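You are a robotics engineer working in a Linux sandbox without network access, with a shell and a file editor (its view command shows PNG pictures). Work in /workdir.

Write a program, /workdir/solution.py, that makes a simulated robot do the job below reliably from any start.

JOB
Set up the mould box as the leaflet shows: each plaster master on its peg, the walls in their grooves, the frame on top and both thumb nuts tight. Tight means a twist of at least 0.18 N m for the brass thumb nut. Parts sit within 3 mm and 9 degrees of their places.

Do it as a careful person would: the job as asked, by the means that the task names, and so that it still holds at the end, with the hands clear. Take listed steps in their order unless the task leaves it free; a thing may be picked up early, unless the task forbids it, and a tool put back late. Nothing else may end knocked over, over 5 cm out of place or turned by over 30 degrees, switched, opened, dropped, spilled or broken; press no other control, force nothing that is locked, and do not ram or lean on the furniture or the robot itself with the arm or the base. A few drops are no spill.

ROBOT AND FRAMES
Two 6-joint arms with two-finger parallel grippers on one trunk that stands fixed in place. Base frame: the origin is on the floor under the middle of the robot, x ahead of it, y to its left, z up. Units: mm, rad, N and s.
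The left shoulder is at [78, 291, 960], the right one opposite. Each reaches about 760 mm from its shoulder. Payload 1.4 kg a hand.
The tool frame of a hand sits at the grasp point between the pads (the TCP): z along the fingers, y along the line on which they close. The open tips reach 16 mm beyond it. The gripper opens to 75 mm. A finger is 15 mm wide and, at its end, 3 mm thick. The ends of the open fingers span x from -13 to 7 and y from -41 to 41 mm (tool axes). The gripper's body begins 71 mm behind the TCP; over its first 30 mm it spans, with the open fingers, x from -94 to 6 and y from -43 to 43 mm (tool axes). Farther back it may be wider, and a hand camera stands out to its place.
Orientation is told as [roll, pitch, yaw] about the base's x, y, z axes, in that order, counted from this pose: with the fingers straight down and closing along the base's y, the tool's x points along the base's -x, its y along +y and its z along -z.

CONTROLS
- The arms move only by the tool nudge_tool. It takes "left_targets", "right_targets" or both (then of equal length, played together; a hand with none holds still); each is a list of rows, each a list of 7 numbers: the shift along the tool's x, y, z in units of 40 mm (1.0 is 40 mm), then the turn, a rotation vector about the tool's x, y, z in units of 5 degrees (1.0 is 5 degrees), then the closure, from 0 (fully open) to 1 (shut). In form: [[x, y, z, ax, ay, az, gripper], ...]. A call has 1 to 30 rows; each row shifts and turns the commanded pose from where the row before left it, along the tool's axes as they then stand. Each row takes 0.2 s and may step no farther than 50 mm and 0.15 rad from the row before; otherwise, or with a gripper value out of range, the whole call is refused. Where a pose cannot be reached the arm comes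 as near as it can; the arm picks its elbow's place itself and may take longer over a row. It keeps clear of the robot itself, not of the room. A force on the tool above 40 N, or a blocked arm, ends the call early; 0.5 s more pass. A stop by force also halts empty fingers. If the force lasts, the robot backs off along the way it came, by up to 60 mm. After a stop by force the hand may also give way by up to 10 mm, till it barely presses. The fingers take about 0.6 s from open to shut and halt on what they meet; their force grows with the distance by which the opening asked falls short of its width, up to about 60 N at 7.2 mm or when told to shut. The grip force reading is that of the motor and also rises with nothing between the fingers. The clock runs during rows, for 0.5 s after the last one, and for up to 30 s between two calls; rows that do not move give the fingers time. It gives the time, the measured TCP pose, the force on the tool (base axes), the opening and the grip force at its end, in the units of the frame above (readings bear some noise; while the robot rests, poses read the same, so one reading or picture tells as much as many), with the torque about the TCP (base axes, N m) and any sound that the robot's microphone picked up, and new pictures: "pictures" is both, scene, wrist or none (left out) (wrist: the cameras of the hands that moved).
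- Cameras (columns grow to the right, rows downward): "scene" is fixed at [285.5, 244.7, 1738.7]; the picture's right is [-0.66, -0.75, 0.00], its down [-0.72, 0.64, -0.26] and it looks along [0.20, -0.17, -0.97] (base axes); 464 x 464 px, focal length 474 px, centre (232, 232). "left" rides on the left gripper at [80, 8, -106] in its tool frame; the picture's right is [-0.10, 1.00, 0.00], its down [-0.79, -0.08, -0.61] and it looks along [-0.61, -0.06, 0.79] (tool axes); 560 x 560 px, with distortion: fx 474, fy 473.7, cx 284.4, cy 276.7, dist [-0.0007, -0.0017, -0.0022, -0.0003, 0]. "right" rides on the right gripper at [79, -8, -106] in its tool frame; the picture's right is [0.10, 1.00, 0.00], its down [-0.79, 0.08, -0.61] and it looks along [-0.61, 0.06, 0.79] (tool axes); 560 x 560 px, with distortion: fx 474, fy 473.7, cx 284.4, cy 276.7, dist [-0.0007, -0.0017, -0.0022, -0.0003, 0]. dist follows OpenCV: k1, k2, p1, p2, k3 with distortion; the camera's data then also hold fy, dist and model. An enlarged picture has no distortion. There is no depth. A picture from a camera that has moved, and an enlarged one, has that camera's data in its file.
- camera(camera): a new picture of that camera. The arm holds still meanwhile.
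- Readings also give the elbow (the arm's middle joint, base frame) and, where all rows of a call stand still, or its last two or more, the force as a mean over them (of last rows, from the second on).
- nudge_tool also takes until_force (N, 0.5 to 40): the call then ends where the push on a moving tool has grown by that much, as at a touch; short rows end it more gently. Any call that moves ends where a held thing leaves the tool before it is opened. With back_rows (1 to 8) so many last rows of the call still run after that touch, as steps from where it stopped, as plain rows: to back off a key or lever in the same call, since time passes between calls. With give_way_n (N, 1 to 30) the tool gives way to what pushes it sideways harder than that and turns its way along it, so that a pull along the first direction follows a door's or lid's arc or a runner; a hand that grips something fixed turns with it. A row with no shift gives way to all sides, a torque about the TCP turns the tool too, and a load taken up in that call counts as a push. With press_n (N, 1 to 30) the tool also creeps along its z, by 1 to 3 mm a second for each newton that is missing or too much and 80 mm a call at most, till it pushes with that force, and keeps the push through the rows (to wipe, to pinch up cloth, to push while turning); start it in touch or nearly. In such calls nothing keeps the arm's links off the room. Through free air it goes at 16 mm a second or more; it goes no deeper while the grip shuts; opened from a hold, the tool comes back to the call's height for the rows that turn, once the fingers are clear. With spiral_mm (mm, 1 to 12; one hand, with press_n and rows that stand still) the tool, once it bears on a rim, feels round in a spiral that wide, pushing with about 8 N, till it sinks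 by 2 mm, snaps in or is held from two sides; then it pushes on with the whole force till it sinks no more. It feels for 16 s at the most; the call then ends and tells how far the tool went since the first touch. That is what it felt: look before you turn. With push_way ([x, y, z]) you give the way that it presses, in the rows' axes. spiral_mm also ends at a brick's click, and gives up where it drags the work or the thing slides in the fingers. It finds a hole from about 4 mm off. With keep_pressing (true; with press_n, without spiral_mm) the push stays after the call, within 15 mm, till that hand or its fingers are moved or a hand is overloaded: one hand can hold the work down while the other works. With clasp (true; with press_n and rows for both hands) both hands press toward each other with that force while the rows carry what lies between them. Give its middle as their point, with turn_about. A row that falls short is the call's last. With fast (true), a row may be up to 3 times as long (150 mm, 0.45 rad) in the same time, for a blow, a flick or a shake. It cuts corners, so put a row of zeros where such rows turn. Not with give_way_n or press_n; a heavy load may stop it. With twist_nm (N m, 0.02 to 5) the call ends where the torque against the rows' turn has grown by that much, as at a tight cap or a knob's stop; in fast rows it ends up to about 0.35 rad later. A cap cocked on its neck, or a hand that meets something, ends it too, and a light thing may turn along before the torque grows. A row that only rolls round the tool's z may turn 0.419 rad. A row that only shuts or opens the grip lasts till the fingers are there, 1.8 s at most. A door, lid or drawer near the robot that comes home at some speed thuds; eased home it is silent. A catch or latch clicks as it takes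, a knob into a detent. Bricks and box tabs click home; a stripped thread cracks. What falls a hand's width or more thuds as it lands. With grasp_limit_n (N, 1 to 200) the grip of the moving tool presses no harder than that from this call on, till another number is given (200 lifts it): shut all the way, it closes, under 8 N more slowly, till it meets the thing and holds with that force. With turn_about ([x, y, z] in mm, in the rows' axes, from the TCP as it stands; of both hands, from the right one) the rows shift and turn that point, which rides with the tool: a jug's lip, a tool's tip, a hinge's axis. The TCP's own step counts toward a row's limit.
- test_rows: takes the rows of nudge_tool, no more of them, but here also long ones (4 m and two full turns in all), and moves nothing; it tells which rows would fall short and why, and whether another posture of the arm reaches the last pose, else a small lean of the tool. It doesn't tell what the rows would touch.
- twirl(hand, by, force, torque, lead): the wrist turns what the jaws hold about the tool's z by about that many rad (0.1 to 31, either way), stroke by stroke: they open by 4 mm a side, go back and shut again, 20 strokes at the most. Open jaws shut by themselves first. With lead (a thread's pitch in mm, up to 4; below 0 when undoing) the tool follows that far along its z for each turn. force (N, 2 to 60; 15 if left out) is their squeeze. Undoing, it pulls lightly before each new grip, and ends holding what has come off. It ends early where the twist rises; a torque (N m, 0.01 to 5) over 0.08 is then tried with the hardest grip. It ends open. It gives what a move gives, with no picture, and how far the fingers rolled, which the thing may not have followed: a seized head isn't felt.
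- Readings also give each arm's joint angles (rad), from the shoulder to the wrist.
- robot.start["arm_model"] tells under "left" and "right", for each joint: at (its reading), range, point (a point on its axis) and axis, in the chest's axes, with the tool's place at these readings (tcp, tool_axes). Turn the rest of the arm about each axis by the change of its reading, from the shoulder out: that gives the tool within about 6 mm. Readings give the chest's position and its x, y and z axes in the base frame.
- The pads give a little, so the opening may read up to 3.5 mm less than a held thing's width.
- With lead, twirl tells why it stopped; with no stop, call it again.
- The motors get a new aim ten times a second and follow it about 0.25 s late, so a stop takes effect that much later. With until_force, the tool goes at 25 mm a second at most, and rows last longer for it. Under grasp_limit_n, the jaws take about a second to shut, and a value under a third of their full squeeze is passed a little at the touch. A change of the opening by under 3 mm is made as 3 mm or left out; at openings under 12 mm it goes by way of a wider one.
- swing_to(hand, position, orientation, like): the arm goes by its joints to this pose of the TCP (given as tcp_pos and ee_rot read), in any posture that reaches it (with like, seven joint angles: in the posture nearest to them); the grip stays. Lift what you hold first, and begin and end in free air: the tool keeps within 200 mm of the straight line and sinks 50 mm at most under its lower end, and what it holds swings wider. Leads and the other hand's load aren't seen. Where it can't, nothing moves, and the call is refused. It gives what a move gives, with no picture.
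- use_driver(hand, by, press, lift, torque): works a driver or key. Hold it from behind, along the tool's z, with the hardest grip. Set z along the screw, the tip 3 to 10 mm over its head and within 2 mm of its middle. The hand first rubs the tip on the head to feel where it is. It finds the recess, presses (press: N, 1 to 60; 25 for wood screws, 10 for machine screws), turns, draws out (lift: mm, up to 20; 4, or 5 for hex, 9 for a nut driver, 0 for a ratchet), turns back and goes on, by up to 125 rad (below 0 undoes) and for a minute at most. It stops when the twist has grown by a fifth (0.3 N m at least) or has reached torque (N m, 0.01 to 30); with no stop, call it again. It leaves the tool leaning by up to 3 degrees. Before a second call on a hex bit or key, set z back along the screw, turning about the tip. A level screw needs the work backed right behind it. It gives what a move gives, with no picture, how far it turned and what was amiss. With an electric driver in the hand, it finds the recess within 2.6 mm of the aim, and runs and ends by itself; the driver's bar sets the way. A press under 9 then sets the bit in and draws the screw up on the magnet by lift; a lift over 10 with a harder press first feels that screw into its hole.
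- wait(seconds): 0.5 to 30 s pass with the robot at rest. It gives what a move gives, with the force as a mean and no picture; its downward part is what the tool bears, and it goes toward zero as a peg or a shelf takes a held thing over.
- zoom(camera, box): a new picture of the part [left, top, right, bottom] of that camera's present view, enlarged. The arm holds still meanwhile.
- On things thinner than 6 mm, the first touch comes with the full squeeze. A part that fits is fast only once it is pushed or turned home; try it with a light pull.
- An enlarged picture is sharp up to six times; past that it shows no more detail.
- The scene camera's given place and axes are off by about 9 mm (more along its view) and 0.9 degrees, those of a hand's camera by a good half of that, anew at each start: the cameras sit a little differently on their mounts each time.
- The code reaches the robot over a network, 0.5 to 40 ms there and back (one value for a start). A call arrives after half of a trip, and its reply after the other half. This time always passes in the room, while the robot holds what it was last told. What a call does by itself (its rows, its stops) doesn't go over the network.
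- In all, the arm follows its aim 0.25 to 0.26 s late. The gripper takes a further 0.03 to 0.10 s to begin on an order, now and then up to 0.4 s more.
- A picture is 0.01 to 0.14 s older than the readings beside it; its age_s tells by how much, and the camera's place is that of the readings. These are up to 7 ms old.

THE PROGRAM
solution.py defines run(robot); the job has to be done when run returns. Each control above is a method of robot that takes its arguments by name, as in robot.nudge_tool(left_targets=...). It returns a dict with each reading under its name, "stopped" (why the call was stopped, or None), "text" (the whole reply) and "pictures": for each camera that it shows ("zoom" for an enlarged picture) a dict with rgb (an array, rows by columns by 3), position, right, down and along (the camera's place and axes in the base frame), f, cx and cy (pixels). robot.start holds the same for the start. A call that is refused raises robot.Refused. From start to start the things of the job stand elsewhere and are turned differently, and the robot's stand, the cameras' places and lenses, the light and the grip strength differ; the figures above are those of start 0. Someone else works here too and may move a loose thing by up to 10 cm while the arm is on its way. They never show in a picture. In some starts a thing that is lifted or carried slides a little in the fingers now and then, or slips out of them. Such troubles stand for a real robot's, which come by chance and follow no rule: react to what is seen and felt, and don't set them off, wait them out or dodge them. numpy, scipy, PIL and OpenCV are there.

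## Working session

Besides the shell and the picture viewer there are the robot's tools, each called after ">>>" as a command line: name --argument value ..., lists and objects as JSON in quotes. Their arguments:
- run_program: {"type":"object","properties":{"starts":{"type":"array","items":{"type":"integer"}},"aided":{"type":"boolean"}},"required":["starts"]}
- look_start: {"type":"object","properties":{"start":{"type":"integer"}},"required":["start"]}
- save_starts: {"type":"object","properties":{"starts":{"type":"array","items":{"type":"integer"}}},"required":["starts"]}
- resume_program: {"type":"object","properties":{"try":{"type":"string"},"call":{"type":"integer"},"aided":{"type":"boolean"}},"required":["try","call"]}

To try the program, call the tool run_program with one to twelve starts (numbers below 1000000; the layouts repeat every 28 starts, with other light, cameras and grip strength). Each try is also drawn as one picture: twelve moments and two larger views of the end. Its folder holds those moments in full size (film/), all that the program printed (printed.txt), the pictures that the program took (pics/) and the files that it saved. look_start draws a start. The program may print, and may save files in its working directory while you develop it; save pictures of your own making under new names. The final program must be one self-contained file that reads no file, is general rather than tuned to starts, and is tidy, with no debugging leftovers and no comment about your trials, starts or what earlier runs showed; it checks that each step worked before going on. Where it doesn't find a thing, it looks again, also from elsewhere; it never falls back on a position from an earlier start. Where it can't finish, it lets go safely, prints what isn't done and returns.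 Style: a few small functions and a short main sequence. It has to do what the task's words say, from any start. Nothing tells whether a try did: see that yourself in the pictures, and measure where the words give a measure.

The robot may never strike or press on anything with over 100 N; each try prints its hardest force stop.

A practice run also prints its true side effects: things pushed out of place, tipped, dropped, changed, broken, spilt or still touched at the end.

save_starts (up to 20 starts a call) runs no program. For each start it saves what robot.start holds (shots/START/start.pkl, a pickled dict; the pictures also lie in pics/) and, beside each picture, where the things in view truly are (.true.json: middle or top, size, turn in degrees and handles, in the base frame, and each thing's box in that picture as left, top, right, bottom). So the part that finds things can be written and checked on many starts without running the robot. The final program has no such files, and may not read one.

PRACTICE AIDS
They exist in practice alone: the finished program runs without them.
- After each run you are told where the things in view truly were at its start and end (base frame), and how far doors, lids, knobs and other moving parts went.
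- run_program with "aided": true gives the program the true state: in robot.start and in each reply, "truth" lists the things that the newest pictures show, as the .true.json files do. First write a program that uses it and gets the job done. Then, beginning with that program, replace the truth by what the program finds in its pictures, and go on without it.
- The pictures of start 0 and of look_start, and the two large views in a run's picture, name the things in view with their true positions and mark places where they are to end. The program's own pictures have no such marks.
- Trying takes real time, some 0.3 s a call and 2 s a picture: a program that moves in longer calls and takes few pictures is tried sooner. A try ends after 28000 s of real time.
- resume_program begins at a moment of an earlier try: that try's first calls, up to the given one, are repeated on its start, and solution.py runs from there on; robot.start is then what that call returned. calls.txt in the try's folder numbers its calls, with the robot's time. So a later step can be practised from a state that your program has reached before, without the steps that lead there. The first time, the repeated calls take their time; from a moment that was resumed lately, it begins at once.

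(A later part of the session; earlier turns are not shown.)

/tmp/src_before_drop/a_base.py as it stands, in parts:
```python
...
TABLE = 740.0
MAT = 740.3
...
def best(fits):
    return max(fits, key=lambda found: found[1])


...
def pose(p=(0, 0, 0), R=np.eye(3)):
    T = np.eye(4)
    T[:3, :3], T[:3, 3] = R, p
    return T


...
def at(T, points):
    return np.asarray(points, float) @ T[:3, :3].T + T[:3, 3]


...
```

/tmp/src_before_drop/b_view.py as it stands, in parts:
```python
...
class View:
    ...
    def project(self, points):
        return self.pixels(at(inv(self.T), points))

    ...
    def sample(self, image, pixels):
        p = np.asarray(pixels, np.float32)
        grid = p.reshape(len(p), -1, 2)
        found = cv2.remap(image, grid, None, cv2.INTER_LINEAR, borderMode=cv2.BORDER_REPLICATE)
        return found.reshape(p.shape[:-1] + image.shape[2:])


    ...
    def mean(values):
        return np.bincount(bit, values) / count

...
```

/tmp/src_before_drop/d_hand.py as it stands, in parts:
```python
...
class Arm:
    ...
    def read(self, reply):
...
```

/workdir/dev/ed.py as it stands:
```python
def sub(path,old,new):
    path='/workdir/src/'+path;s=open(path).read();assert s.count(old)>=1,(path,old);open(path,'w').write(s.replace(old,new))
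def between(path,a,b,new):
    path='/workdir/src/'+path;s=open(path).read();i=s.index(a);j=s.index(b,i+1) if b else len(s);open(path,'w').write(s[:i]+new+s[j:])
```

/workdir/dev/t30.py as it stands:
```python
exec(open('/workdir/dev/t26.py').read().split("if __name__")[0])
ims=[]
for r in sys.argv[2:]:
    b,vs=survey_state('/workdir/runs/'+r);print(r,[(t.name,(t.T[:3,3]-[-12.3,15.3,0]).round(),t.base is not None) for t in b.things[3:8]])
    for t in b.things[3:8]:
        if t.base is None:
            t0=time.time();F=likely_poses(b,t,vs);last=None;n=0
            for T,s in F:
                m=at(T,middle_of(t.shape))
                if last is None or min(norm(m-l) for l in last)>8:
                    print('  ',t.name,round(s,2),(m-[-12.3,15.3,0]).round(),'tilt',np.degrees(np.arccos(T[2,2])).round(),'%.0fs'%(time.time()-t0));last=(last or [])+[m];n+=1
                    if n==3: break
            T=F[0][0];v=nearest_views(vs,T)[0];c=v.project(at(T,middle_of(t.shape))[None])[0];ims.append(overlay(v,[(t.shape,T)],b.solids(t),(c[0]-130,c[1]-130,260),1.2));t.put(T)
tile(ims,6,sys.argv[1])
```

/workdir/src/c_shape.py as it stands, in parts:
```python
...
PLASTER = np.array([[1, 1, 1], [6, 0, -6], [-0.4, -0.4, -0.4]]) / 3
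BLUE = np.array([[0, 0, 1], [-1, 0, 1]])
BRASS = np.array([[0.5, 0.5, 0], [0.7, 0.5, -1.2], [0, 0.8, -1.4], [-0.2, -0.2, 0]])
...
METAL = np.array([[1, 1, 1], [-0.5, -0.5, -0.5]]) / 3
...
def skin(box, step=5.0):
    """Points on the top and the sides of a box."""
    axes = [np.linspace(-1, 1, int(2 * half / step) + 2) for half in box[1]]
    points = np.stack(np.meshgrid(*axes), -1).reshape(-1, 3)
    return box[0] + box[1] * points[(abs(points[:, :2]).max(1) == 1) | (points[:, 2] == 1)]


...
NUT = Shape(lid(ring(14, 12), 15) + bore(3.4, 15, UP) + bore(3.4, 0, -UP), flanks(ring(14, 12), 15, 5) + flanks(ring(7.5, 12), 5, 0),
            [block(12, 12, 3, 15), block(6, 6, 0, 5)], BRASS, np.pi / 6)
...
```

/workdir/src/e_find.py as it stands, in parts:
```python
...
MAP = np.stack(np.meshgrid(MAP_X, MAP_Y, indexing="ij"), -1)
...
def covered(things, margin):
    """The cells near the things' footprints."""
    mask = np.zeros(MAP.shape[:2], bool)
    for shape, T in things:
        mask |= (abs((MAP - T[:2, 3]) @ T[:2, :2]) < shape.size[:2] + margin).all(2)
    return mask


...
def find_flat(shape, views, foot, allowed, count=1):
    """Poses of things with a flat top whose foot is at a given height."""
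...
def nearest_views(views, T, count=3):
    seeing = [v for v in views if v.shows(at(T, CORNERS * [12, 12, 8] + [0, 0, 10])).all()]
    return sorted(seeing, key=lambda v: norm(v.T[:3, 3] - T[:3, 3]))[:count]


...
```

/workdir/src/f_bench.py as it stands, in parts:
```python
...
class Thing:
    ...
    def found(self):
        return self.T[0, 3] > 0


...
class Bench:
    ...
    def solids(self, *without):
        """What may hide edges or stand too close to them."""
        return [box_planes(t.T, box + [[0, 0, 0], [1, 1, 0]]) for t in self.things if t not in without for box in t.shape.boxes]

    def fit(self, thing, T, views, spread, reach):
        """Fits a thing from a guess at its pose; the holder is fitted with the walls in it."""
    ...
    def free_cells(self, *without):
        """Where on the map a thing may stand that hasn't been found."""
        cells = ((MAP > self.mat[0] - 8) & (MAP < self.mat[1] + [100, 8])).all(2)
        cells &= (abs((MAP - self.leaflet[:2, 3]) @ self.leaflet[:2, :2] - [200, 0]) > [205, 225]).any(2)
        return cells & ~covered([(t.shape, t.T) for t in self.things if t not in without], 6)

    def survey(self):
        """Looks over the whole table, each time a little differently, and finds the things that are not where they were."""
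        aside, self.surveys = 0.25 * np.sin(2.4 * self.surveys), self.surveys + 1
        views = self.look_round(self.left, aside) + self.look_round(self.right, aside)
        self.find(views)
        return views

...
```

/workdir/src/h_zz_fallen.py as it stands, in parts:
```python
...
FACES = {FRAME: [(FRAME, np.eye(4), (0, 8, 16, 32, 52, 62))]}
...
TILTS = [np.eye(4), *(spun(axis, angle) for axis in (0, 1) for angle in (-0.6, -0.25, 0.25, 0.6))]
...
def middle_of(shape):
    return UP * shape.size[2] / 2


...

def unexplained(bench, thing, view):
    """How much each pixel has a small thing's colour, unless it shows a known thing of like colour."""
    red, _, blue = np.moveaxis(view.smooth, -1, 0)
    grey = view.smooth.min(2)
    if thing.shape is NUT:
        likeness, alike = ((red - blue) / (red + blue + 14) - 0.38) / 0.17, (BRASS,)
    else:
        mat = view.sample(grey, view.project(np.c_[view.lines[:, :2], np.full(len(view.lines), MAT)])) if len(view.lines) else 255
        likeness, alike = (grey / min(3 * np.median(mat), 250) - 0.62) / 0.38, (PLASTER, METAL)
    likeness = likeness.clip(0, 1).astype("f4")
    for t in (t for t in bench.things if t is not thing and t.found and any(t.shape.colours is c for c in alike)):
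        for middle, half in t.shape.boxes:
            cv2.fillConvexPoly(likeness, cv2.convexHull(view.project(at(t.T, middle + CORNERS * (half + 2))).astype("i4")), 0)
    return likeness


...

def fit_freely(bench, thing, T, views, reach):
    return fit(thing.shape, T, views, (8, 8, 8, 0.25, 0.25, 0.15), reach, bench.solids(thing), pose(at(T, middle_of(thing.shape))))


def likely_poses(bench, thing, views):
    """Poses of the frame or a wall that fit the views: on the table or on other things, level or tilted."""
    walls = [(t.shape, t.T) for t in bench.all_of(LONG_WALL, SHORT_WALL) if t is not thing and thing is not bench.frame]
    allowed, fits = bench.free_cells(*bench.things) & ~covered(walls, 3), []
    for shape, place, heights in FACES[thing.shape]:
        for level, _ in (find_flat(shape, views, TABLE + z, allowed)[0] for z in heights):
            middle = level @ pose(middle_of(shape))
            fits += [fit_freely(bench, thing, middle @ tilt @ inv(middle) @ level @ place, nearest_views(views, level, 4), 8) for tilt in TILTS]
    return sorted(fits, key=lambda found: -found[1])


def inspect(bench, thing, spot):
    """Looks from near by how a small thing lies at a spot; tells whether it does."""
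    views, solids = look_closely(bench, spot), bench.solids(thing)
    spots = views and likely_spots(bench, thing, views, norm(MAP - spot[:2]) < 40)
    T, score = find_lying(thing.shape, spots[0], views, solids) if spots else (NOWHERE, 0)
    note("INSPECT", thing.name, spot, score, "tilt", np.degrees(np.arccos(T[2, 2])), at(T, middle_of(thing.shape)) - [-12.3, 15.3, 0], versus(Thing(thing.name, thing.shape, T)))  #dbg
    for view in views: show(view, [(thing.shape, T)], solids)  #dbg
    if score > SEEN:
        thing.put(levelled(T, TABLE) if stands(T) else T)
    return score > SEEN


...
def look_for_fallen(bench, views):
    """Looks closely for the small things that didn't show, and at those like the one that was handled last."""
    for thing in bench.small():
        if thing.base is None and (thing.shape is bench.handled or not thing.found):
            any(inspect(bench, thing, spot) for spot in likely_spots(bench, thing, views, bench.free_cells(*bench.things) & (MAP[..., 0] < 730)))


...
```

View /workdir/v/a.png

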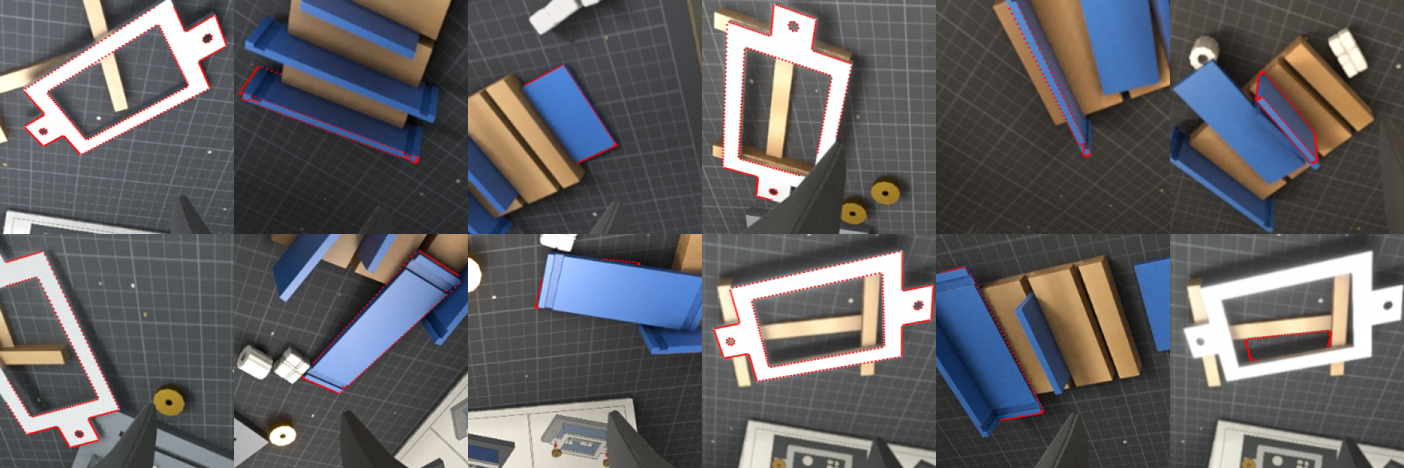

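```bash
cd /workdir && cat > /tmp/p8.py <<'EOF'
exec(open('/workdir/dev/ed.py').read())
between('h_zz_fallen.py','def unexplained(','    likeness = likeness.clip','''def unexplained(bench, thing, view):
    """How much each pixel has a thing's colour, unless it shows a known thing of like colour."""
    red, _, blue = np.moveaxis(view.smooth, -1, 0)
    grey, yellow = view.smooth.min(2), (red - blue) / (red + blue + 14)
    if thing.shape is NUT:
        likeness, alike = (yellow - 0.38) / 0.17, (BRASS,)
    elif thing.shape.colours is BLUE:
        likeness, alike = (-yellow - 0.12) / 0.12, (BLUE,)
    else:
        mat = view.sample(grey, view.project(np.c_[view.lines[:, :2], np.full(len(view.lines), MAT)])) if len(view.lines) else 255
        likeness, alike = (grey / min(3 * np.median(mat), 250) - 0.62) / 0.38, (PLASTER, METAL)
''')
between('h_zz_fallen.py','def fit_freely(','def inspect(','''def fit_freely(bench, thing, T, views, reach):
    return fit(thing.shape, T, views, (8, 8, 8, 0.25, 0.25, 0.15), reach, bench.solids(thing), pose(at(T, middle_of(thing.shape))))


def likely_pose(bench, thing, views):
    """The pose of the frame or a wall that fits the views best: on the table or on other things, level or tilted."""
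    colours, fits = {view: unexplained(bench, thing, view) for view in views}, []
    inner = np.concatenate([middle + (skin([0 * half, half]) * [0.8, 0.8, 0.8]) for middle, half in thing.shape.boxes])
    allowed = bench.anywhere() & ~covered([(t.shape, t.T) for t in bench.things if t is not thing and t.shape.colours is thing.shape.colours], 3)
    for shape, place, heights in FACES[thing.shape]:
        for level, tilt in itertools.product([find_flat(shape, views, TABLE + z, allowed)[0][0] for z in heights], TILTS):
            near, middle = nearest_views(views, level, 4), level @ pose(middle_of(shape))
            T, score = fit_freely(bench, thing, middle @ tilt @ inv(middle) @ level @ place, near, 8)
            share = np.mean([view.sample(colours[view], view.project(at(T, inner))) for view in near] or [0])
            fits.append((T, score * min(share + 0.3, 1)))
    FITS[:] = sorted(fits, key=lambda found: -found[1])  #dbg
    return best(fits)[0]


''')
sub('f_bench.py','''    def survey(self):''','''    def anywhere(self):
        """Where on the map a fallen thing may lie."""
        return cv2.dilate(self.free_cells(*self.things).astype("u1"), np.ones((25, 25))).astype(bool) & (MAP[..., 0] < 730)

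    def survey(self):''')
sub('h_zz_fallen.py','bench.free_cells(*bench.things) & (MAP[..., 0] < 730)','bench.anywhere()')
sub('dbg.py','_V = []','_V = []\nFITS = []')
EOF
python3 /tmp/p8.py; sed -i 's/F=likely_poses(b,t,vs)/FITS=[];likely_pose(b,t,vs);F=FITS/' dev/t30.py
(python3 dev/t30.py v/b1.png 044_start0 044_start3 > /tmp/a1.txt 2>&1 & python3 dev/t30.py v/b2.png 044_start10 044_start15 > /tmp/a2.txt 2>&1; wait); cat /tmp/a1.txt /tmp/a2.txt | grep -v 044_ ; python3 -c "
import cv2,numpy as np
cv2.imwrite('/workdir/v/a.png',cv2.resize(np.vstack([cv2.imread('/workdir/v/b%d.png'%k) for k in (1,2)]),None,fx=.75,fy=.75,interpolation=cv2.INTER_AREA))"
```

```text
   frame 0.94 [ 513. -143.  751.] tilt 10.0 27s
   frame 0.21 [ 503. -149.  764.] tilt 24.0 27s
   frame 0.21 [ 706. -164.  795.] tilt 11.0 27s
   long wall 0.69 [541. 328. 768.] tilt 2.0 25s
   long wall 0.44 [424. 265. 746.] tilt 98.0 25s
   long wall 0.43 [410. 325. 742.] tilt 98.0 25s
   short wall 0.79 [418. 295. 744.] tilt 91.0 20s
   short wall 0.2 [571. 366. 772.] tilt 5.0 20s
   short wall 0.18 [484. 316. 761.] tilt 89.0 20s
   frame 0.92 [423. -28. 757.] tilt 0.0 22s
   frame 0.29 [449. 178. 743.] tilt 10.0 22s
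   frame 0.17 [670. -79. 765.] tilt 5.0 22s
   long wall 0.6 [422. 384. 765.] tilt 88.0 23s
   long wall 0.44 [424. 391. 756.] tilt 128.0 23s
   long wall 0.39 [417. 379. 772.] tilt 99.0 23s
   short wall 0.17 [661. -60. 753.] tilt 43.0 19s
   short wall 0.16 [640.  92. 785.] tilt 28.0 19s
   short wall 0.15 [630.  91. 773.] tilt 27.0 19s
   frame 0.91 [456. -43. 755.] tilt 7.0 30s
   frame 0.25 [460. -41. 744.] tilt 10.0 30s
   frame 0.19 [448. -58. 773.] tilt 3.0 30s
   long wall 0.79 [509. 259. 755.] tilt 92.0 27s
   long wall 0.69 [512. 272. 758.] tilt 100.0 27s
   long wall 0.42 [429. 351. 782.] tilt 0.0 27s
   short wall 0.77 [420. 322. 782.] tilt 1.0 22s
   short wall 0.26 [505. 229. 743.] tilt 96.0 22s
   short wall 0.23 [503. 230. 751.] tilt 92.0 22s
   frame 0.9 [ 515. -128.  757.] tilt 0.0 19s
   frame 0.21 [ 521. -126.  749.] tilt 39.0 19s
   frame 0.17 [ 508. -132.  772.] tilt 9.0 19s
   long wall 0.85 [469. 316. 762.] tilt 91.0 17s
   long wall 0.75 [476. 316. 752.] tilt 90.0 17s
   long wall 0.48 [304. 279. 744.] tilt 92.0 17s
   short wall 0.33 [684.  49. 795.] tilt 74.0 18s
   short wall 0.26 [676.  69. 787.] tilt 121.0 18s
   short wall 0.16 [683.  81. 784.] tilt 7.0 18s
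```

View /workdir/v/a.png

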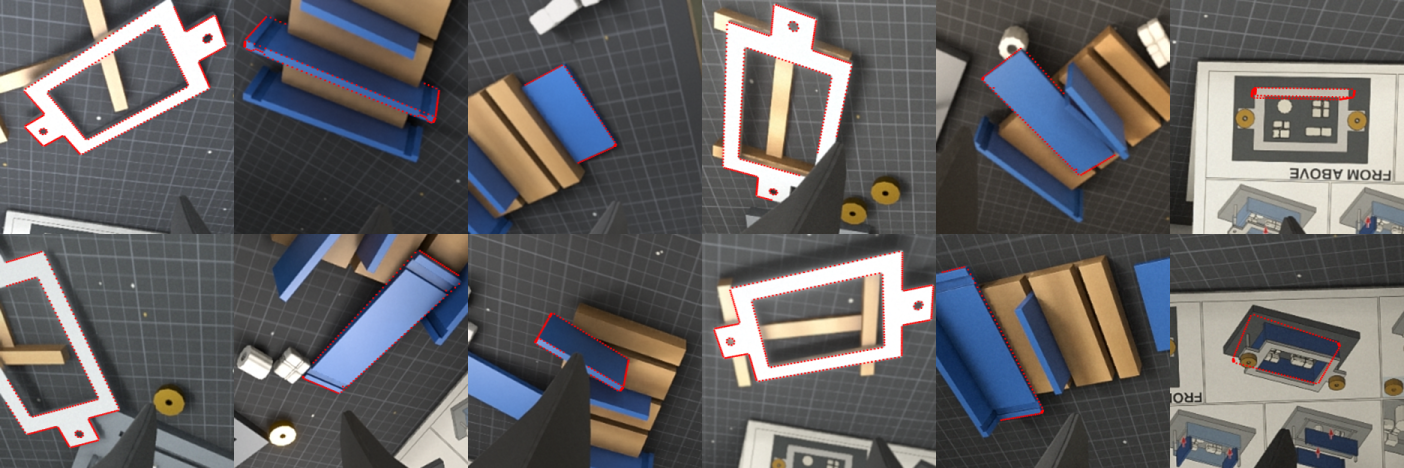

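```bash
cd /workdir && wc -l src/*.py && cat src/a_base.py src/b_view.py src/c_shape.py
```

```text
   114 src/a_base.py
   182 src/b_view.py
   283 src/c_shape.py
   250 src/d_hand.py
    68 src/dbg.py
   122 src/e_find.py
   246 src/f_bench.py
   221 src/g_plan.py
   346 src/h_skills.py
    92 src/h_znuts.py
   196 src/h_zz_fallen.py
   167 src/i_main.py
  2287 total
"""Sets up the mould box: masters on their pegs, walls, frame and thumb nuts.

All places are in the frame of the cutting mat, whose grid tells each wrist picture's true pose.
"""
import collections
import contextlib
import copy
import functools
import itertools

import cv2
import numpy as np
from numpy.linalg import inv
from scipy import fft
from scipy.optimize import linear_sum_assignment
from scipy.spatial import ConvexHull, cKDTree
from scipy.spatial.transform import Rotation

TABLE = 740.0
MAT = 740.3
PITCH = 12.7
UP = np.array([0.0, 0.0, 1.0])
DOWN = np.diag([-1.0, 1.0, -1.0])


class Trouble(Exception):
    """A step could not be done."""


class Lost(Trouble):
    """A thing is not where it was."""


def expect(holds, otherwise, kind=Trouble):
    if not holds:
        raise kind(otherwise)


def best(fits):
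    return max(fits, key=lambda found: found[1])


# ---------------------------------------------------------------- poses

def rot(vector):
    return cv2.Rodrigues(np.array(vector, float))[0]


def rotvec(R):
    return Rotation.from_matrix(R).as_rotvec()


def pose(p=(0, 0, 0), R=np.eye(3)):
    T = np.eye(4)
    T[:3, :3], T[:3, 3] = R, p
    return T


def flat(x, y, yaw=0.0, z=TABLE):
    """The pose of a thing that stands level, or an array of such poses."""
    x, y, c, s, z, o = np.broadcast_arrays(x, y, np.cos(yaw), np.sin(yaw), z, 0.0)
    return np.moveaxis([[c, -s, o, x], [s, c, o, y], [o, o, o + 1, z], [o, o, o, o + 1]], (0, 1), (-2, -1))


def spun(axis, angle):
    """A pose turned about axis 0, 1 or 2, or an array of such poses."""
    order = [*np.roll(range(3), axis + 1), 3]
    return flat(0, 0, angle, 0)[..., order, :][..., order]


def downward(p, yaw, lean=0.0):
    """A tool pose; a lean above zero points the fingers away from the camera's side."""
    return pose(p, rot(UP * yaw) @ rot([0, -lean, 0]) @ DOWN)


def at(T, points):
    return np.asarray(points, float) @ T[:3, :3].T + T[:3, 3]


def raised(T, dz):
    return pose(UP * dz) @ T


def nudged(T, step):
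    """T shifted and turned along its own axes."""
    return T @ pose(step[:3], rot(step[3:]))


def gap(A, B):
    """The shift and the turn from A to B, in the mat's axes."""
    return np.r_[B[:3, 3] - A[:3, 3], rotvec(B[:3, :3] @ A[:3, :3].T)]


def jacobian(pose_of, count):
    """How a pose shifts and turns with each of the numbers that it depends on, near zero."""
    return np.array([gap(pose_of(0 * e), pose_of(e)) * 1e4 for e in 1e-4 * np.eye(count)]).T


def yaw_of(T):
    return np.arctan2(-T[..., 0, 1], T[..., 1, 1])


def levelled(T, z):
    return flat(*T[:2, 3], yaw_of(T), z)


def wrap(x, period=2 * np.pi):
    return x - np.round(x / period) * period


def norm(v):
    return np.linalg.norm(v, axis=-1)


# ---------------------------------------------------------------- pictures

class View:
    """A picture, its lens and its camera's pose T."""

    def __init__(self, picture):
        self.rgb = picture["rgb"]
        self.f = picture["f"]
        self.K = np.array([[self.f, 0, picture["cx"] - 0.5],
                           [0, picture.get("fy", self.f), picture["cy"] - 0.5], [0, 0, 1]])
        self.dist = np.array(picture.get("dist", np.zeros(5)), float)
        axes = np.array([picture["right"], picture["down"], picture["along"]]).T
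        self.T = pose(picture["position"], Rotation.from_matrix(axes).as_matrix())
        blurred = cv2.GaussianBlur(self.rgb.astype("f4"), (0, 0), 0.7)
        self.smooth = cv2.morphologyEx(blurred, cv2.MORPH_OPEN, cv2.getStructuringElement(cv2.MORPH_ELLIPSE, (5, 5)))
        self.hand, self.lines = [], np.zeros((0, 3))

    def hide_hand(self, mount, width, load=()):
        """Notes what the fingers, their rail and the solids of a load hide."""
        solids = [at(inv(mount), s) for s in [CORNERS * [67, 120, 20] + [-45.5, 0, -89.5], *finger_solids(width, FINGER_BACK, 1), *load]]
        self.hand = [hull_planes(solid) for solid in solids]
        self.clear = np.pad(np.ones((548, 548), "f4"), 6)
        for solid in solids:
            cv2.fillConvexPoly(self.clear, cv2.convexHull(self.pixels(solid).astype("i4")), 0)
        self.clear = cv2.erode(self.clear, np.ones((9, 9)))

    def shows(self, points, solids=()):
        local = at(inv(self.T), points)
        shown = (abs(self.pixels(local) - 279.5) < 273).all(1) & (local[:, 2] > 20)
        shown[shown] = ~hidden(np.zeros(3), local[shown], self.hand) & ~hidden(self.T[:3, 3], points[shown], solids)
        return shown

    def rays(self, pixels):
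        p = cv2.undistortPoints(np.asarray(pixels, float).reshape(-1, 1, 2), self.K, self.dist)
        return np.c_[p.reshape(-1, 2), np.ones(len(p))]

    def pixels(self, points):
        """Where points, given in the camera's axes, show."""
        depth = np.maximum(points[..., 2], 5.0)
        x, y = points[..., 0] / depth, points[..., 1] / depth
        k1, k2, p1, p2, _ = self.dist
        r = np.minimum(x * x + y * y, 2)
        k = 1 + k1 * r + k2 * r * r
        bent = np.stack([x * k + 2 * p1 * x * y + p2 * (r + 2 * x * x),
                         y * k + p1 * (r + 2 * y * y) + 2 * p2 * x * y], -1)
        return bent * np.diag(self.K)[:2] + self.K[:2, 2]

    def project(self, points):
        return self.pixels(at(inv(self.T), points))

    def ground(self, pixels, z=TABLE):
        d = self.rays(pixels) @ self.T[:3, :3].T
        return self.T[:3, 3] + d * ((z - self.T[2, 3]) / np.minimum(d[:, 2:], -1e-3))

    def sample(self, image, pixels):
        p = np.asarray(pixels, np.float32)
        grid = p.reshape(len(p), -1, 2)
        found = cv2.remap(image, grid, None, cv2.INTER_LINEAR, borderMode=cv2.BORDER_REPLICATE)
        return found.reshape(p.shape[:-1] + image.shape[2:])


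def line_bits(rgb):
    """Short straight pieces of the mat's lines: middle, direction, strength and length."""
    g = cv2.GaussianBlur(np.log(rgb.astype("f4").mean(2) + 12), (0, 0), 1.3)
    gy, gx = np.gradient(g)
    gxy, gxx = np.gradient(gx)
    gyy = np.gradient(gy, axis=0)
    half = np.hypot((gxx - gyy) / 2, gxy)
    across, along = (gxx + gyy) / 2 - half, (gxx + gyy) / 2 + half
    angle = 0.5 * np.arctan2(-2 * gxy, gyy - gxx)
    nx, ny = np.cos(angle), np.sin(angle)
    t = -(gx * nx + gy * ny) / np.minimum(across, -1e-6)
    colour = cv2.GaussianBlur(rgb.astype("f4"), (0, 0), 2)
    ridge = (across < -0.004) & (abs(along) < -0.25 * across) & (np.maximum(abs(t * nx), abs(t * ny)) < 0.55)
    ridge &= np.ptp(colour, axis=2) < 0.35 * colour.max(2) + 4
    ridge[:4] = ridge[-4:] = ridge[:, :4] = ridge[:, -4:] = False
    label = cv2.connectedComponents(ridge.astype("u1"))[1]
    v, u = np.nonzero(label)
    bit = np.unique(label[v, u] * 1000 + u // 24 * 30 + v // 24, return_inverse=True)[1]
    count = np.bincount(bit)

    def mean(values):
        return np.bincount(bit, values) / count

    x, y = u + (t * nx)[v, u], v + (t * ny)[v, u]
    dx, dy = x - mean(x)[bit], y - mean(y)[bit]
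    xx, yy, xy = mean(dx * dx), mean(dy * dy), mean(dx * dy)
    slope = 0.5 * np.arctan2(2 * xy, xx - yy)
    keep = (count >= 4) & ((xx + yy) / 2 - np.hypot((xx - yy) / 2, xy) < 0.15)
    return (np.c_[mean(x), mean(y)][keep], np.c_[np.cos(slope), np.sin(slope)][keep],
            mean(-across[v, u])[keep], count[keep])


class Grid:
    """The mat's lines as one picture shows them, and the camera pose R, C that lays them on the grid."""

    def __init__(self, view):
        self.f, self.R, self.C = view.f, view.T[:3, :3].copy(), view.T[:3, 3].copy()
        pixels, tangent, strength, count = line_bits(view.rgb)
        rays = view.rays(pixels)
        normal = np.cross(rays, view.rays(pixels + tangent) - rays) @ self.R.T
        d = rays @ self.R.T
        coarse = (self.C[2] - MAT) * norm(d) / np.maximum(d[:, 2] ** 2, 1e-6) / self.f
        weight = np.minimum(strength / 0.02, 1) * np.minimum(count / 12, 1) * (d[:, 2] < -0.15) * (coarse < 2)
        angle = np.arctan2(normal[:, 1], normal[:, 0])
        turn = np.angle((weight * np.exp(4j * angle)).sum()) / 4
        self.R = rot(-UP * turn) @ self.R
        keep = (weight > 0) & (np.cos(4 * (angle - turn)) > 0.6)
        self.family = (np.cos(2 * (angle - turn)) < 0).astype(int)[keep]
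        self.rays, self.weight, self.strength = rays[keep], weight[keep], strength[keep]

    def places(self):
        """Each bit's coordinate across its line, its derivatives by the pose, and its scatter."""
        d, height = self.rays @ self.R.T, self.C[2] - MAT
        slope = d[np.arange(len(d)), self.family] / -d[:, 2]
        by_shift = np.eye(3)[self.family]
        by_shift[:, 2] = slope
        by_ray = by_shift * (height / -d[:, 2:])
        scatter = np.hypot(norm((by_ray @ self.R)[:, :2]) / self.f / 2, 0.3)
        return self.C[self.family] + height * slope, np.c_[by_shift, np.cross(d, by_ray)], scatter

    def improve(self, miss, J, weight, scale, damping):
        w = weight / (1 + (miss / scale) ** 2) ** 2
        H = (J.T * w) @ J
        step = -np.linalg.solve(H + np.diag([1e-2] * 3 + [damping] * 3), (J.T * w) @ miss)
        self.C, self.R = self.C + step[:3], rot(step[3:]) @ self.R
        return H

    def fit_spacing(self):
        """Tilt and height from the spacing of ever more distant pairs of bits."""
        d = self.rays @ self.R.T
        tree = cKDTree(np.c_[d[:, :2] * (self.C[2] - MAT) / -d[:, 2:], self.family * 1e4])
        for radius in (20, 40, 80, 160):
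            pairs = tree.query_pairs(radius, output_type="ndarray")
            a, b = np.random.default_rng(0).permutation(pairs)[:4000].T
            for scale in (5, 3, 2, 1.5):
                x, J, scatter = self.places()
                s = np.hypot(scatter[a], scatter[b])
                self.improve(wrap(x[a] - x[b], PITCH) / s, (J[a] - J[b]) / s[:, None],
                             self.weight[a] * self.weight[b], scale, 1e3)

    def fit_lines(self):
        """The whole pose; returns its information matrix and which bits lie on lines."""
        x, J, scatter = self.places()
        phase = self.weight / scatter ** 2 * np.exp(2j * np.pi * x / PITCH)
        for k in (0, 1):
            self.C[k] -= np.angle(phase[self.family == k].sum()) / (2 * np.pi) * PITCH
        for scale in (4, 3, 2.5, 2, 2):
            x, J, scatter = self.places()
            miss = wrap(x, PITCH) / scatter
            H = self.improve(miss, J / scatter[:, None], self.weight, scale, 1e-2)
        return H, abs(miss) < 2

    def count_lines(self, good, guess):
        """Every fourth line is bold: that and the guessed place tell which line is which."""
        line = np.round(self.places()[0] / PITCH) % 4
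        for k in (0, 1):
            sets = [self.strength[good & (self.family == k) & (line == j)] for j in range(4)]
            bold = np.array([np.minimum(s, 0.08).mean() if len(s) > 3 else np.nan for s in sets])
            clear = not np.isnan(bold).any() and bold.max() > 1.2 * np.sort(bold)[-2]
            if clear:
                self.C[k] -= np.argmax(bold) * PITCH
            self.C[k] = guess[k] + wrap(self.C[k] - guess[k], PITCH * (4 if clear else 1))


def mat_pose(view):
    """The camera's true pose near view.T and its information matrix, or None if too little grid shows."""
    grid = Grid(view)
    if np.bincount(grid.family, minlength=2).min() < 12:
        return None
    grid.fit_spacing()
    H, good = grid.fit_lines()
    grid.count_lines(good, view.T[:3, 3])
    view.grid = (int(good.sum()), round(float(grid.weight[good].sum() / grid.weight.sum()), 2))  #dbg
    if good.sum() < 40 or grid.weight[good].sum() < 0.5 * grid.weight.sum():
        return None
    d = grid.rays @ grid.R.T
    places = grid.C[:2] + d[:, :2] * (grid.C[2] - MAT) / -d[:, 2:]
    view.lines = np.c_[places, grid.family][good & (grid.weight > 0.15)]
    return pose(grid.C, grid.R), H


# ---------------------------------------------------------------- shapes

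GREY = np.array([[1, 1, 1]]) / 3
PLASTER = np.array([[1, 1, 1], [6, 0, -6], [-0.4, -0.4, -0.4]]) / 3
BLUE = np.array([[0, 0, 1], [-1, 0, 1]])
BRASS = np.array([[0.5, 0.5, 0], [0.7, 0.5, -1.2], [0, 0.8, -1.4], [-0.2, -0.2, 0]])
WOOD = np.array([[1, 0, -1]])
METAL = np.array([[1, 1, 1], [-0.5, -0.5, -0.5]]) / 3
CORNERS = np.array(list(itertools.product((-1, 1), repeat=3)))


def oblong(a, b):
    return [(-a, -b), (a, -b), (a, b), (-a, b)]


def ring(radius, count, x=0.0):
    turn = (np.arange(count) + 0.5) * 2 * np.pi / count
    return np.c_[x + radius * np.cos(turn), radius * np.sin(turn)]


def mirrored(half):
    """An outline from its half at x > 0."""
    return [*half, *[(-x, y) for x, y in half[::-1]]]


def block(a, b, low, high, x=0.0, y=0.0):
    """A box as its middle and its half sizes."""
    return np.array([[x, y, (low + high) / 2], [a, b, (high - low) / 2]])


def segment(a, b, out, first, second):
    """Points along an edge, each with its direction, its outward side and its two faces' normals."""
    a, b = np.array(a, float), np.array(b, float)
    length = norm(b - a)
    count = int(np.clip(length / 1.5, 1, 12 + length / 5))
    share = 0.5 + (np.arange(count) - (count - 1) / 2) / count * max(1 - 1.5 / length, 0)
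    return [np.array([a + s * (b - a), (b - a) / length, out, first, second]) for s in share]


def sides_of(outline):
    """The ends and the outward normal of each side of an anticlockwise outline."""
    corner = np.c_[outline, np.zeros(len(outline))]
    after = np.roll(corner, -1, 0)
    return corner, after, np.cross(after - corner, UP) / norm(after - corner)[:, None]


def lid(outline, high):
    """The top edges of an upright prism."""
    return [e for a, b, n in zip(*sides_of(outline)) for e in segment(a + UP * high, b + UP * high, n, UP, n)]


def flanks(outline, high, low):
    """The foot edges and the upright edges of such a prism."""
    corner, after, side = sides_of(outline)
    return [e for a, b, n, before in zip(corner, after, side, np.roll(side, 1, 0))
            for e in segment(a + UP * low, b + UP * low, -UP, -UP, n) + segment(a + UP * low, a + UP * high, n + before, before, n)]


def prism(outline, high, low):
    return lid(outline, high) + flanks(outline, high, low)


def bore(radius, z, facing):
    return [np.array([*edge[:3], facing, facing]) for edge in lid(ring(radius, 8)[::-1], z)]


def skin(box, step=5.0):
    """Points on the top and the sides of a box."""
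    axes = [np.linspace(-1, 1, int(2 * half / step) + 2) for half in box[1]]
    points = np.stack(np.meshgrid(*axes), -1).reshape(-1, 3)
    return box[0] + box[1] * points[(abs(points[:, :2]).max(1) == 1) | (points[:, 2] == 1)]


class Shape:
    """Edges that show in pictures, the colours that tell them, and boxes that stand for the bulk.

    Plain edges show from all sides, rim edges only where they bound the shape's outline.
    """

    def __init__(self, plain, rim, boxes, colours, period, rough=0.0):
        self.edges, self.rim = np.array(plain + rim), np.arange(len(plain + rim)) >= len(plain)
        self.boxes, self.colours, self.period, self.rough = np.array(boxes), colours, period, rough
        corners = (self.boxes[:, None, 0] + self.boxes[:, None, 1] * CORNERS).reshape(-1, 3)
        self.size, self.skin = corners.max(0), np.concatenate([skin(box) for box in self.boxes])


def wall_shape(outline, half):
    """The short edges at a wall's ends count several times, since they alone tell its height in the hand."""
    top, rim = (edges + 3 * [e for e in edges if abs(e[1, 1]) > 0.9 and abs(e[0, 0]) > half - 1]
                for edges in (lid(outline, 44), flanks(oblong(half, 3), 44, 0)))
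    return top, rim, [block(half, 3, 0, 44)], BLUE


def plaster(outlines, boxes, period):
    """The masters' edges are rounded, so their outline lies a little inside their boxes."""
    return Shape([], sum((prism(o, high - 0.5, low + 0.5) for o, low, high in outlines), []), boxes, PLASTER, period, 0.4)


GROOVE_FLOOR, PLATE_TOP, PEG_TOP, WALL_TOP, FRAME_TOP, STUD_TOP = 8.0, 14.0, 20.0, 52.0, 58.0, 72.0
STUD_X, THREAD, REST_TOP, SLOT_FLOOR, SLOTS = 81.0, 6.0, 14.0, 5.0, (63, 21, -21, -63)
GROOVE = mirrored([(68.5, -42.5), (68.5, -35.5), (62.5, -35.5), (62.5, 35.5), (68.5, 35.5), (68.5, 42.5)])
NOTCHED = mirrored([(55.5, -3), (55.5, -0.5), (62.5, -0.5), (62.5, -3), (68, -3), (68, 3)])
PLATE = Shape(lid(oblong(98, 62), 14) + lid(GROOVE[::-1], 14) + lid(oblong(55.5, 35.5), 14), [],
              [block(98, 62, 0, 14), block(3, 3, 14, 72, -81), block(3, 3, 14, 72, 81)], GREY, 2 * np.pi)
LONG_WALL = Shape(*wall_shape(NOTCHED, 68), 2 * np.pi)
SHORT_WALL = Shape(*wall_shape(oblong(38, 3), 38), np.pi)
FRAME = Shape(lid(mirrored([(68, -46), (68, -15), (92, -15), (92, 15), (68, 15), (68, 46)]), 6)
              + lid(oblong(53, 33)[::-1], 6) + lid(ring(3.75, 8, 81)[::-1], 6) + lid(ring(3.75, 8, -81)[::-1], 6), [],
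              [block(68, 6.5, 0, 6, 0, 39.5 * s) for s in (1, -1)] + [block(7.5, 46, 0, 6, 60.5 * s) for s in (1, -1)]
              + [block(12, 15, 0, 6, 80 * s) for s in (1, -1)], METAL, np.pi)
NUT = Shape(lid(ring(14, 12), 15) + bore(3.4, 15, UP) + bore(3.4, 0, -UP), flanks(ring(14, 12), 15, 5) + flanks(ring(7.5, 12), 5, 0),
            [block(12, 12, 3, 15), block(6, 6, 0, 5)], BRASS, np.pi / 6)
HOLDER = Shape(lid(oblong(50, 85), 19), [], [block(50, 85, 0, 19)], WOOD, np.pi)
REST = Shape(lid(oblong(66, 6), 5), [], [block(6, 50, 0, 14, 60 * s) for s in (1, -1)] + [block(66, 6, 0, 5)], WOOD, np.pi)
WALL_BLOCK = plaster([(oblong(18.6, 6.1), 0, 19)], [block(19, 6.5, 0, 19)], np.pi)
DOUBLE_STEP = plaster([(oblong(12.1, 12.1), 0, 12), (np.add(oblong(12.1, 5.85), (0, 6.25)), 11, 22)],
                      [block(12.5, 12.5, 0, 12), block(12.5, 6.25, 12, 22, 0, 6.25)], 2 * np.pi)
COLUMN = Shape([], prism(ring(10.7, 48), 24, 0), [block(9, 9, 0, 24)], PLASTER, np.pi / 6, 0.3)
FLOOR = plaster([(oblong(12.1, 12.1), 0, 12)], [block(12.5, 12.5, 0, 12)], np.pi / 2)
SMALL_SHAPES = (WALL_BLOCK, DOUBLE_STEP, COLUMN, FLOOR, NUT)
KINDS = [("plate", PLATE), ("holder", HOLDER), ("rest", REST), ("frame", FRAME), *[("long wall", LONG_WALL)] * 2,
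         *[("short wall", SHORT_WALL)] * 2, ("wall block", WALL_BLOCK), ("double step", DOUBLE_STEP), ("column", COLUMN),
         ("floor square", FLOOR), *[("thumb nut", NUT)] * 2]

FINGER_Z = np.array([16, 15, 10, 0, -10, -20, -30, -40, -57, -71])
FINGER_BACK = np.array([-5, -6, -10.9, -19.2, -25.4, -31.8, -36.7, -48, -75, -94])
FINGER_THICK = np.array([2.6, 2.8, 3.6, 5.45, 7.1, 11.1, 15.4, 19.5, 27, 30])


def finger_outline(width):
    """The edges of the fingers as the hand's camera sees them."""
    edges = []
    for s in (1, -1):
        inner = np.c_[FINGER_BACK, np.zeros(10), FINGER_Z][5::-1]
        outer = np.c_[np.full(10, 6), FINGER_THICK, FINGER_Z][:8]
        line = (np.r_[inner, [[6, 0, 16]], outer] + [0, width / 2, 0]) * [1, s, 1]
        outs = [(0, -s, 0)] * 6 + [(1, 0, 1)] + [(0, s, 0)] * 7
        for a, b, out in zip(line, line[1:], outs):
            edges += segment(a, b, out, -UP, -UP)
    return Shape(edges, [], [block(0, 0, 0, 0)], -GREY, 0)


def finger_solids(width, backs, margin=0.0):
    """The corners of convex pieces that make up the fingers, in tool axes; behind the pads they stand farther apart."""
    levels = np.c_[FINGER_Z + margin, backs - margin, FINGER_THICK + margin]
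    return [np.array([(x, s * (width / 2 + y), z) for z, back, thick in levels[part]
                      for x in (6 + margin, back) for y in (inner * margin, thick)])
            for s in (1, -1) for part, inner in ((slice(0, 5), -0.6), (slice(4, 7), -0.6), (slice(6, 10), 1.2))]


def hull_planes(corners):
    return np.unique(ConvexHull(corners).equations.round(4), axis=0)


def box_planes(T, box):
    normals = np.r_[T[:3, :3].T, -T[:3, :3].T]
    return np.c_[normals, -normals @ at(T, box[0]) - np.tile(box[1], 2)]


def hidden(eye, points, solids, beyond=1.0):
    """Which points lie behind a solid, given by its planes."""
    found = np.zeros(len(points), bool)
    for planes in solids:
        rate, room = (points - eye) @ planes[:, :3].T, -(planes[:, :3] @ eye + planes[:, 3])
        t = room / np.where(abs(rate) < 1e-9, 1e-9, rate)
        found |= np.where(rate < 0, t, 0).max(1) < np.where(rate >= 0, t, beyond).min(1).clip(None, beyond)
    return found


# ---------------------------------------------------------------- laying shapes on pictures

def visible_edges(shape, T, view, solids):
    """Which edge points of a shape show in a view."""
    eye, P = at(inv(T), view.T[:3, 3]), shape.edges[:, 0]
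    facing = np.einsum("nfk,nk->nf", shape.edges[:, 3:], eye - P) > 0
    shown = facing.any(1) & ~(shape.rim & facing.all(1))
    own = [box_planes(np.eye(4), box - [[0], [1.7]]) for box in shape.boxes]
    shown[shown & shape.rim] = ~hidden(eye, P[shown & shape.rim], own, 9)
    shown[shown] = view.shows(at(T, P[shown]), solids)
    return shown


def edge_pixels(shape, T, view, shown):
    """For edge points: their places, their pixels, the edge's direction and outward side there, and how it moves."""
    P, along, out = at(T, shape.edges[shown, 0]), *(shape.edges[shown, k] @ T[:3, :3].T for k in (1, 2))
    u = view.project(P)
    tangent = view.project(P + along) - u
    tangent /= norm(tangent)[:, None] + 1e-9
    normal = tangent[:, ::-1] * [1, -1]
    moves = np.stack([((view.project(P + e * 0.1) - u) * normal).sum(1) * 10 for e in np.eye(3)], 1)
    sign = np.where((moves * out).sum(1) < 0, -1, 1)[:, None]
    return P, u, tangent, normal * sign, moves * sign


def contrast_of(drop, floor):
    """From 0 to 1, how clear a drop in colour is where the picture has a given brightness."""
    return np.maximum(drop, 0) / (np.maximum(drop, 0) + 0.15 * floor + 5)


def edge_misses(shape, T, view, shown, reach):
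    """For edge points: their places, how their pixels move, the way (px) to the likeliest edge, its contrast."""
    P, u, tangent, normal, moves = edge_pixels(shape, T, view, shown)
    span = max(reach * np.median(norm(moves)), 2.0)
    step = max(0.5, span / 16)
    offsets = np.arange(-int(span / step) - 5, int(span / step) + 6) * step
    line = u[:, None] + offsets[:, None] * normal[:, None]
    profile = sum(view.sample(view.smooth, line + k * tangent[:, None]) for k in (-1.5, 0, 1.5)) / 3
    level = profile.mean(2)
    tones = profile @ shape.colours.T
    drop = (tones[:, :-4] + tones[:, 1:-3] - tones[:, 3:-1] - tones[:, 4:]).max(2) / 2
    offsets, floor = offsets[3:-3], np.minimum(level[:, 1:-5], level[:, 5:-1])
    before, middle, after = drop[:, :-2], drop[:, 1:-1], drop[:, 2:]
    contrast = contrast_of(middle, floor)
    merit = contrast ** 2 * (middle >= before) * (middle >= after) * np.exp(-0.7 * (offsets / span) ** 2)
    best = np.arange(len(P)), merit.argmax(1)
    bend = np.minimum(before + after - 2 * middle, -1e-6)[best]
    miss = offsets[best[1]] + step * np.clip((before - after)[best] / (2 * bend), -1, 1)
    return P, moves, miss, contrast[best] * (merit[best] > 0), np.hypot(0.7, (0.1 + shape.rough) * norm(moves))


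def fit(shape, T, views, spread, reach=4.0, solids=(), about=None, riders=()):
    """The pose near T that lays a shape on the views' edges, and which share of its edges is found there.

    The spread tells how far it may shift along and turn about the axes of the pose about.
    Riders (shape, place on it, solids that may hide it) move with it and count too.
    """
    about = T if about is None else about
    spread, held, change = np.array(spread, float), inv(about) @ T, np.zeros(6)
    reaches = [r for r in reach * 0.6 ** np.arange(8) if r > 1.2] + [1.2, 1.0]
    for k, r in enumerate(reaches):
        if k in (0, len(reaches) - 2):
            sights = [(s, place, v, visible_edges(s, T @ place, v, hiding))
                      for s, place, hiding in [(shape, np.eye(4), solids), *riders] for v in views]
        found = [edge_misses(s, T @ place, v, shown, r) for s, place, v, shown in sights if shown.sum() > 3]
        if sum(len(f[0]) for f in found) < 12:
            return T, 0.0
        P, moves, miss, contrast, noise = map(np.concatenate, zip(*found))
        pivot = nudged(about, change)
        push = moves @ pivot[:3, :3]
        J = np.c_[push, np.cross(at(inv(pivot), P), push)] * spread
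        step = np.zeros(6)
        for wide in (0.6, 0.35, 0.25):
            outlying = (miss - J @ step) / np.maximum(noise, wide * r * norm(moves))
            weight = 0.3 * (contrast / noise / (1 + outlying ** 2)) ** 2
            step = np.linalg.solve((J.T * weight) @ J + np.eye(6), (J.T * weight) @ miss - change / np.maximum(spread, 1e-9))
        change = change + step * spread
        T = nudged(about, change) @ held
    agrees = np.exp(-0.5 * ((miss - J @ step) / (1.3 * noise)) ** 2)
    return T, float((agrees * np.minimum(contrast / 0.6, 1)).sum() / max(len(P), 28))


def stands_out(shape, T, shifts, views, solids):
    """Pose T after that of the shifts at which the shape's outline stands out most, and how much it does."""
    contrasts = [np.zeros((len(shifts), 1))]
    for view, shown in ((view, visible_edges(shape, T, view, solids)) for view in views):
        if shown.sum() > 3:
            P, _, _, normal, moves = edge_pixels(shape, T, view, shown)
            u, across = view.project(P + shifts[:, None]), normal * np.maximum(1.3 * norm(moves), 1.5)[:, None]
            inside, outside = (view.sample(view.smooth, u + s * across) for s in (-1, 1))
            contrasts.append(contrast_of(((inside - outside) @ shape.colours.T).max(2), np.minimum(inside, outside).mean(2)))
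    score = np.hstack(contrasts).mean(1)
    return pose(shifts[score.argmax()]) @ T, score.max()


def scan(shape, T, views, reach, solids=()):
    """The pose within a reach and an eighth of a turn of T at which a small thing stands out most."""
    steps = np.arange(-reach, reach + 1, 2.0)
    shifts = np.array(list(itertools.product(steps, steps, [0])))
    yaws = np.arange(-3, 4) * np.pi / 12 if shape.period > 1 else [0]
    return best(stands_out(shape, pose(T[:3, 3], rot(UP * yaw) @ T[:3, :3]), shifts, views, solids) for yaw in yaws)[0]


def true_mount(views, mount):
    """The camera's true place on the hand, from the open fingers' outline in the mean of several views."""
    mean = copy.copy(views[0])
    mean.smooth = (np.mean([np.log(v.smooth + 10) for v in views], axis=0) - 3) * 110
    mean.T, mean.hand, shape = mount, [], finger_outline(JAW)
    shifts = [mount[:3, :3] @ (x, y, 0) for x in (-6, 0, 6) for y in (-6, 0, 6)]
    fits = [fit(shape, pose(s), [mean], [5, 5, 5, 0.006, 0.006, 0.006], 6, about=mount) for s in shifts]
    T, score = best(fits)
    return inv(T) @ mount, score
```

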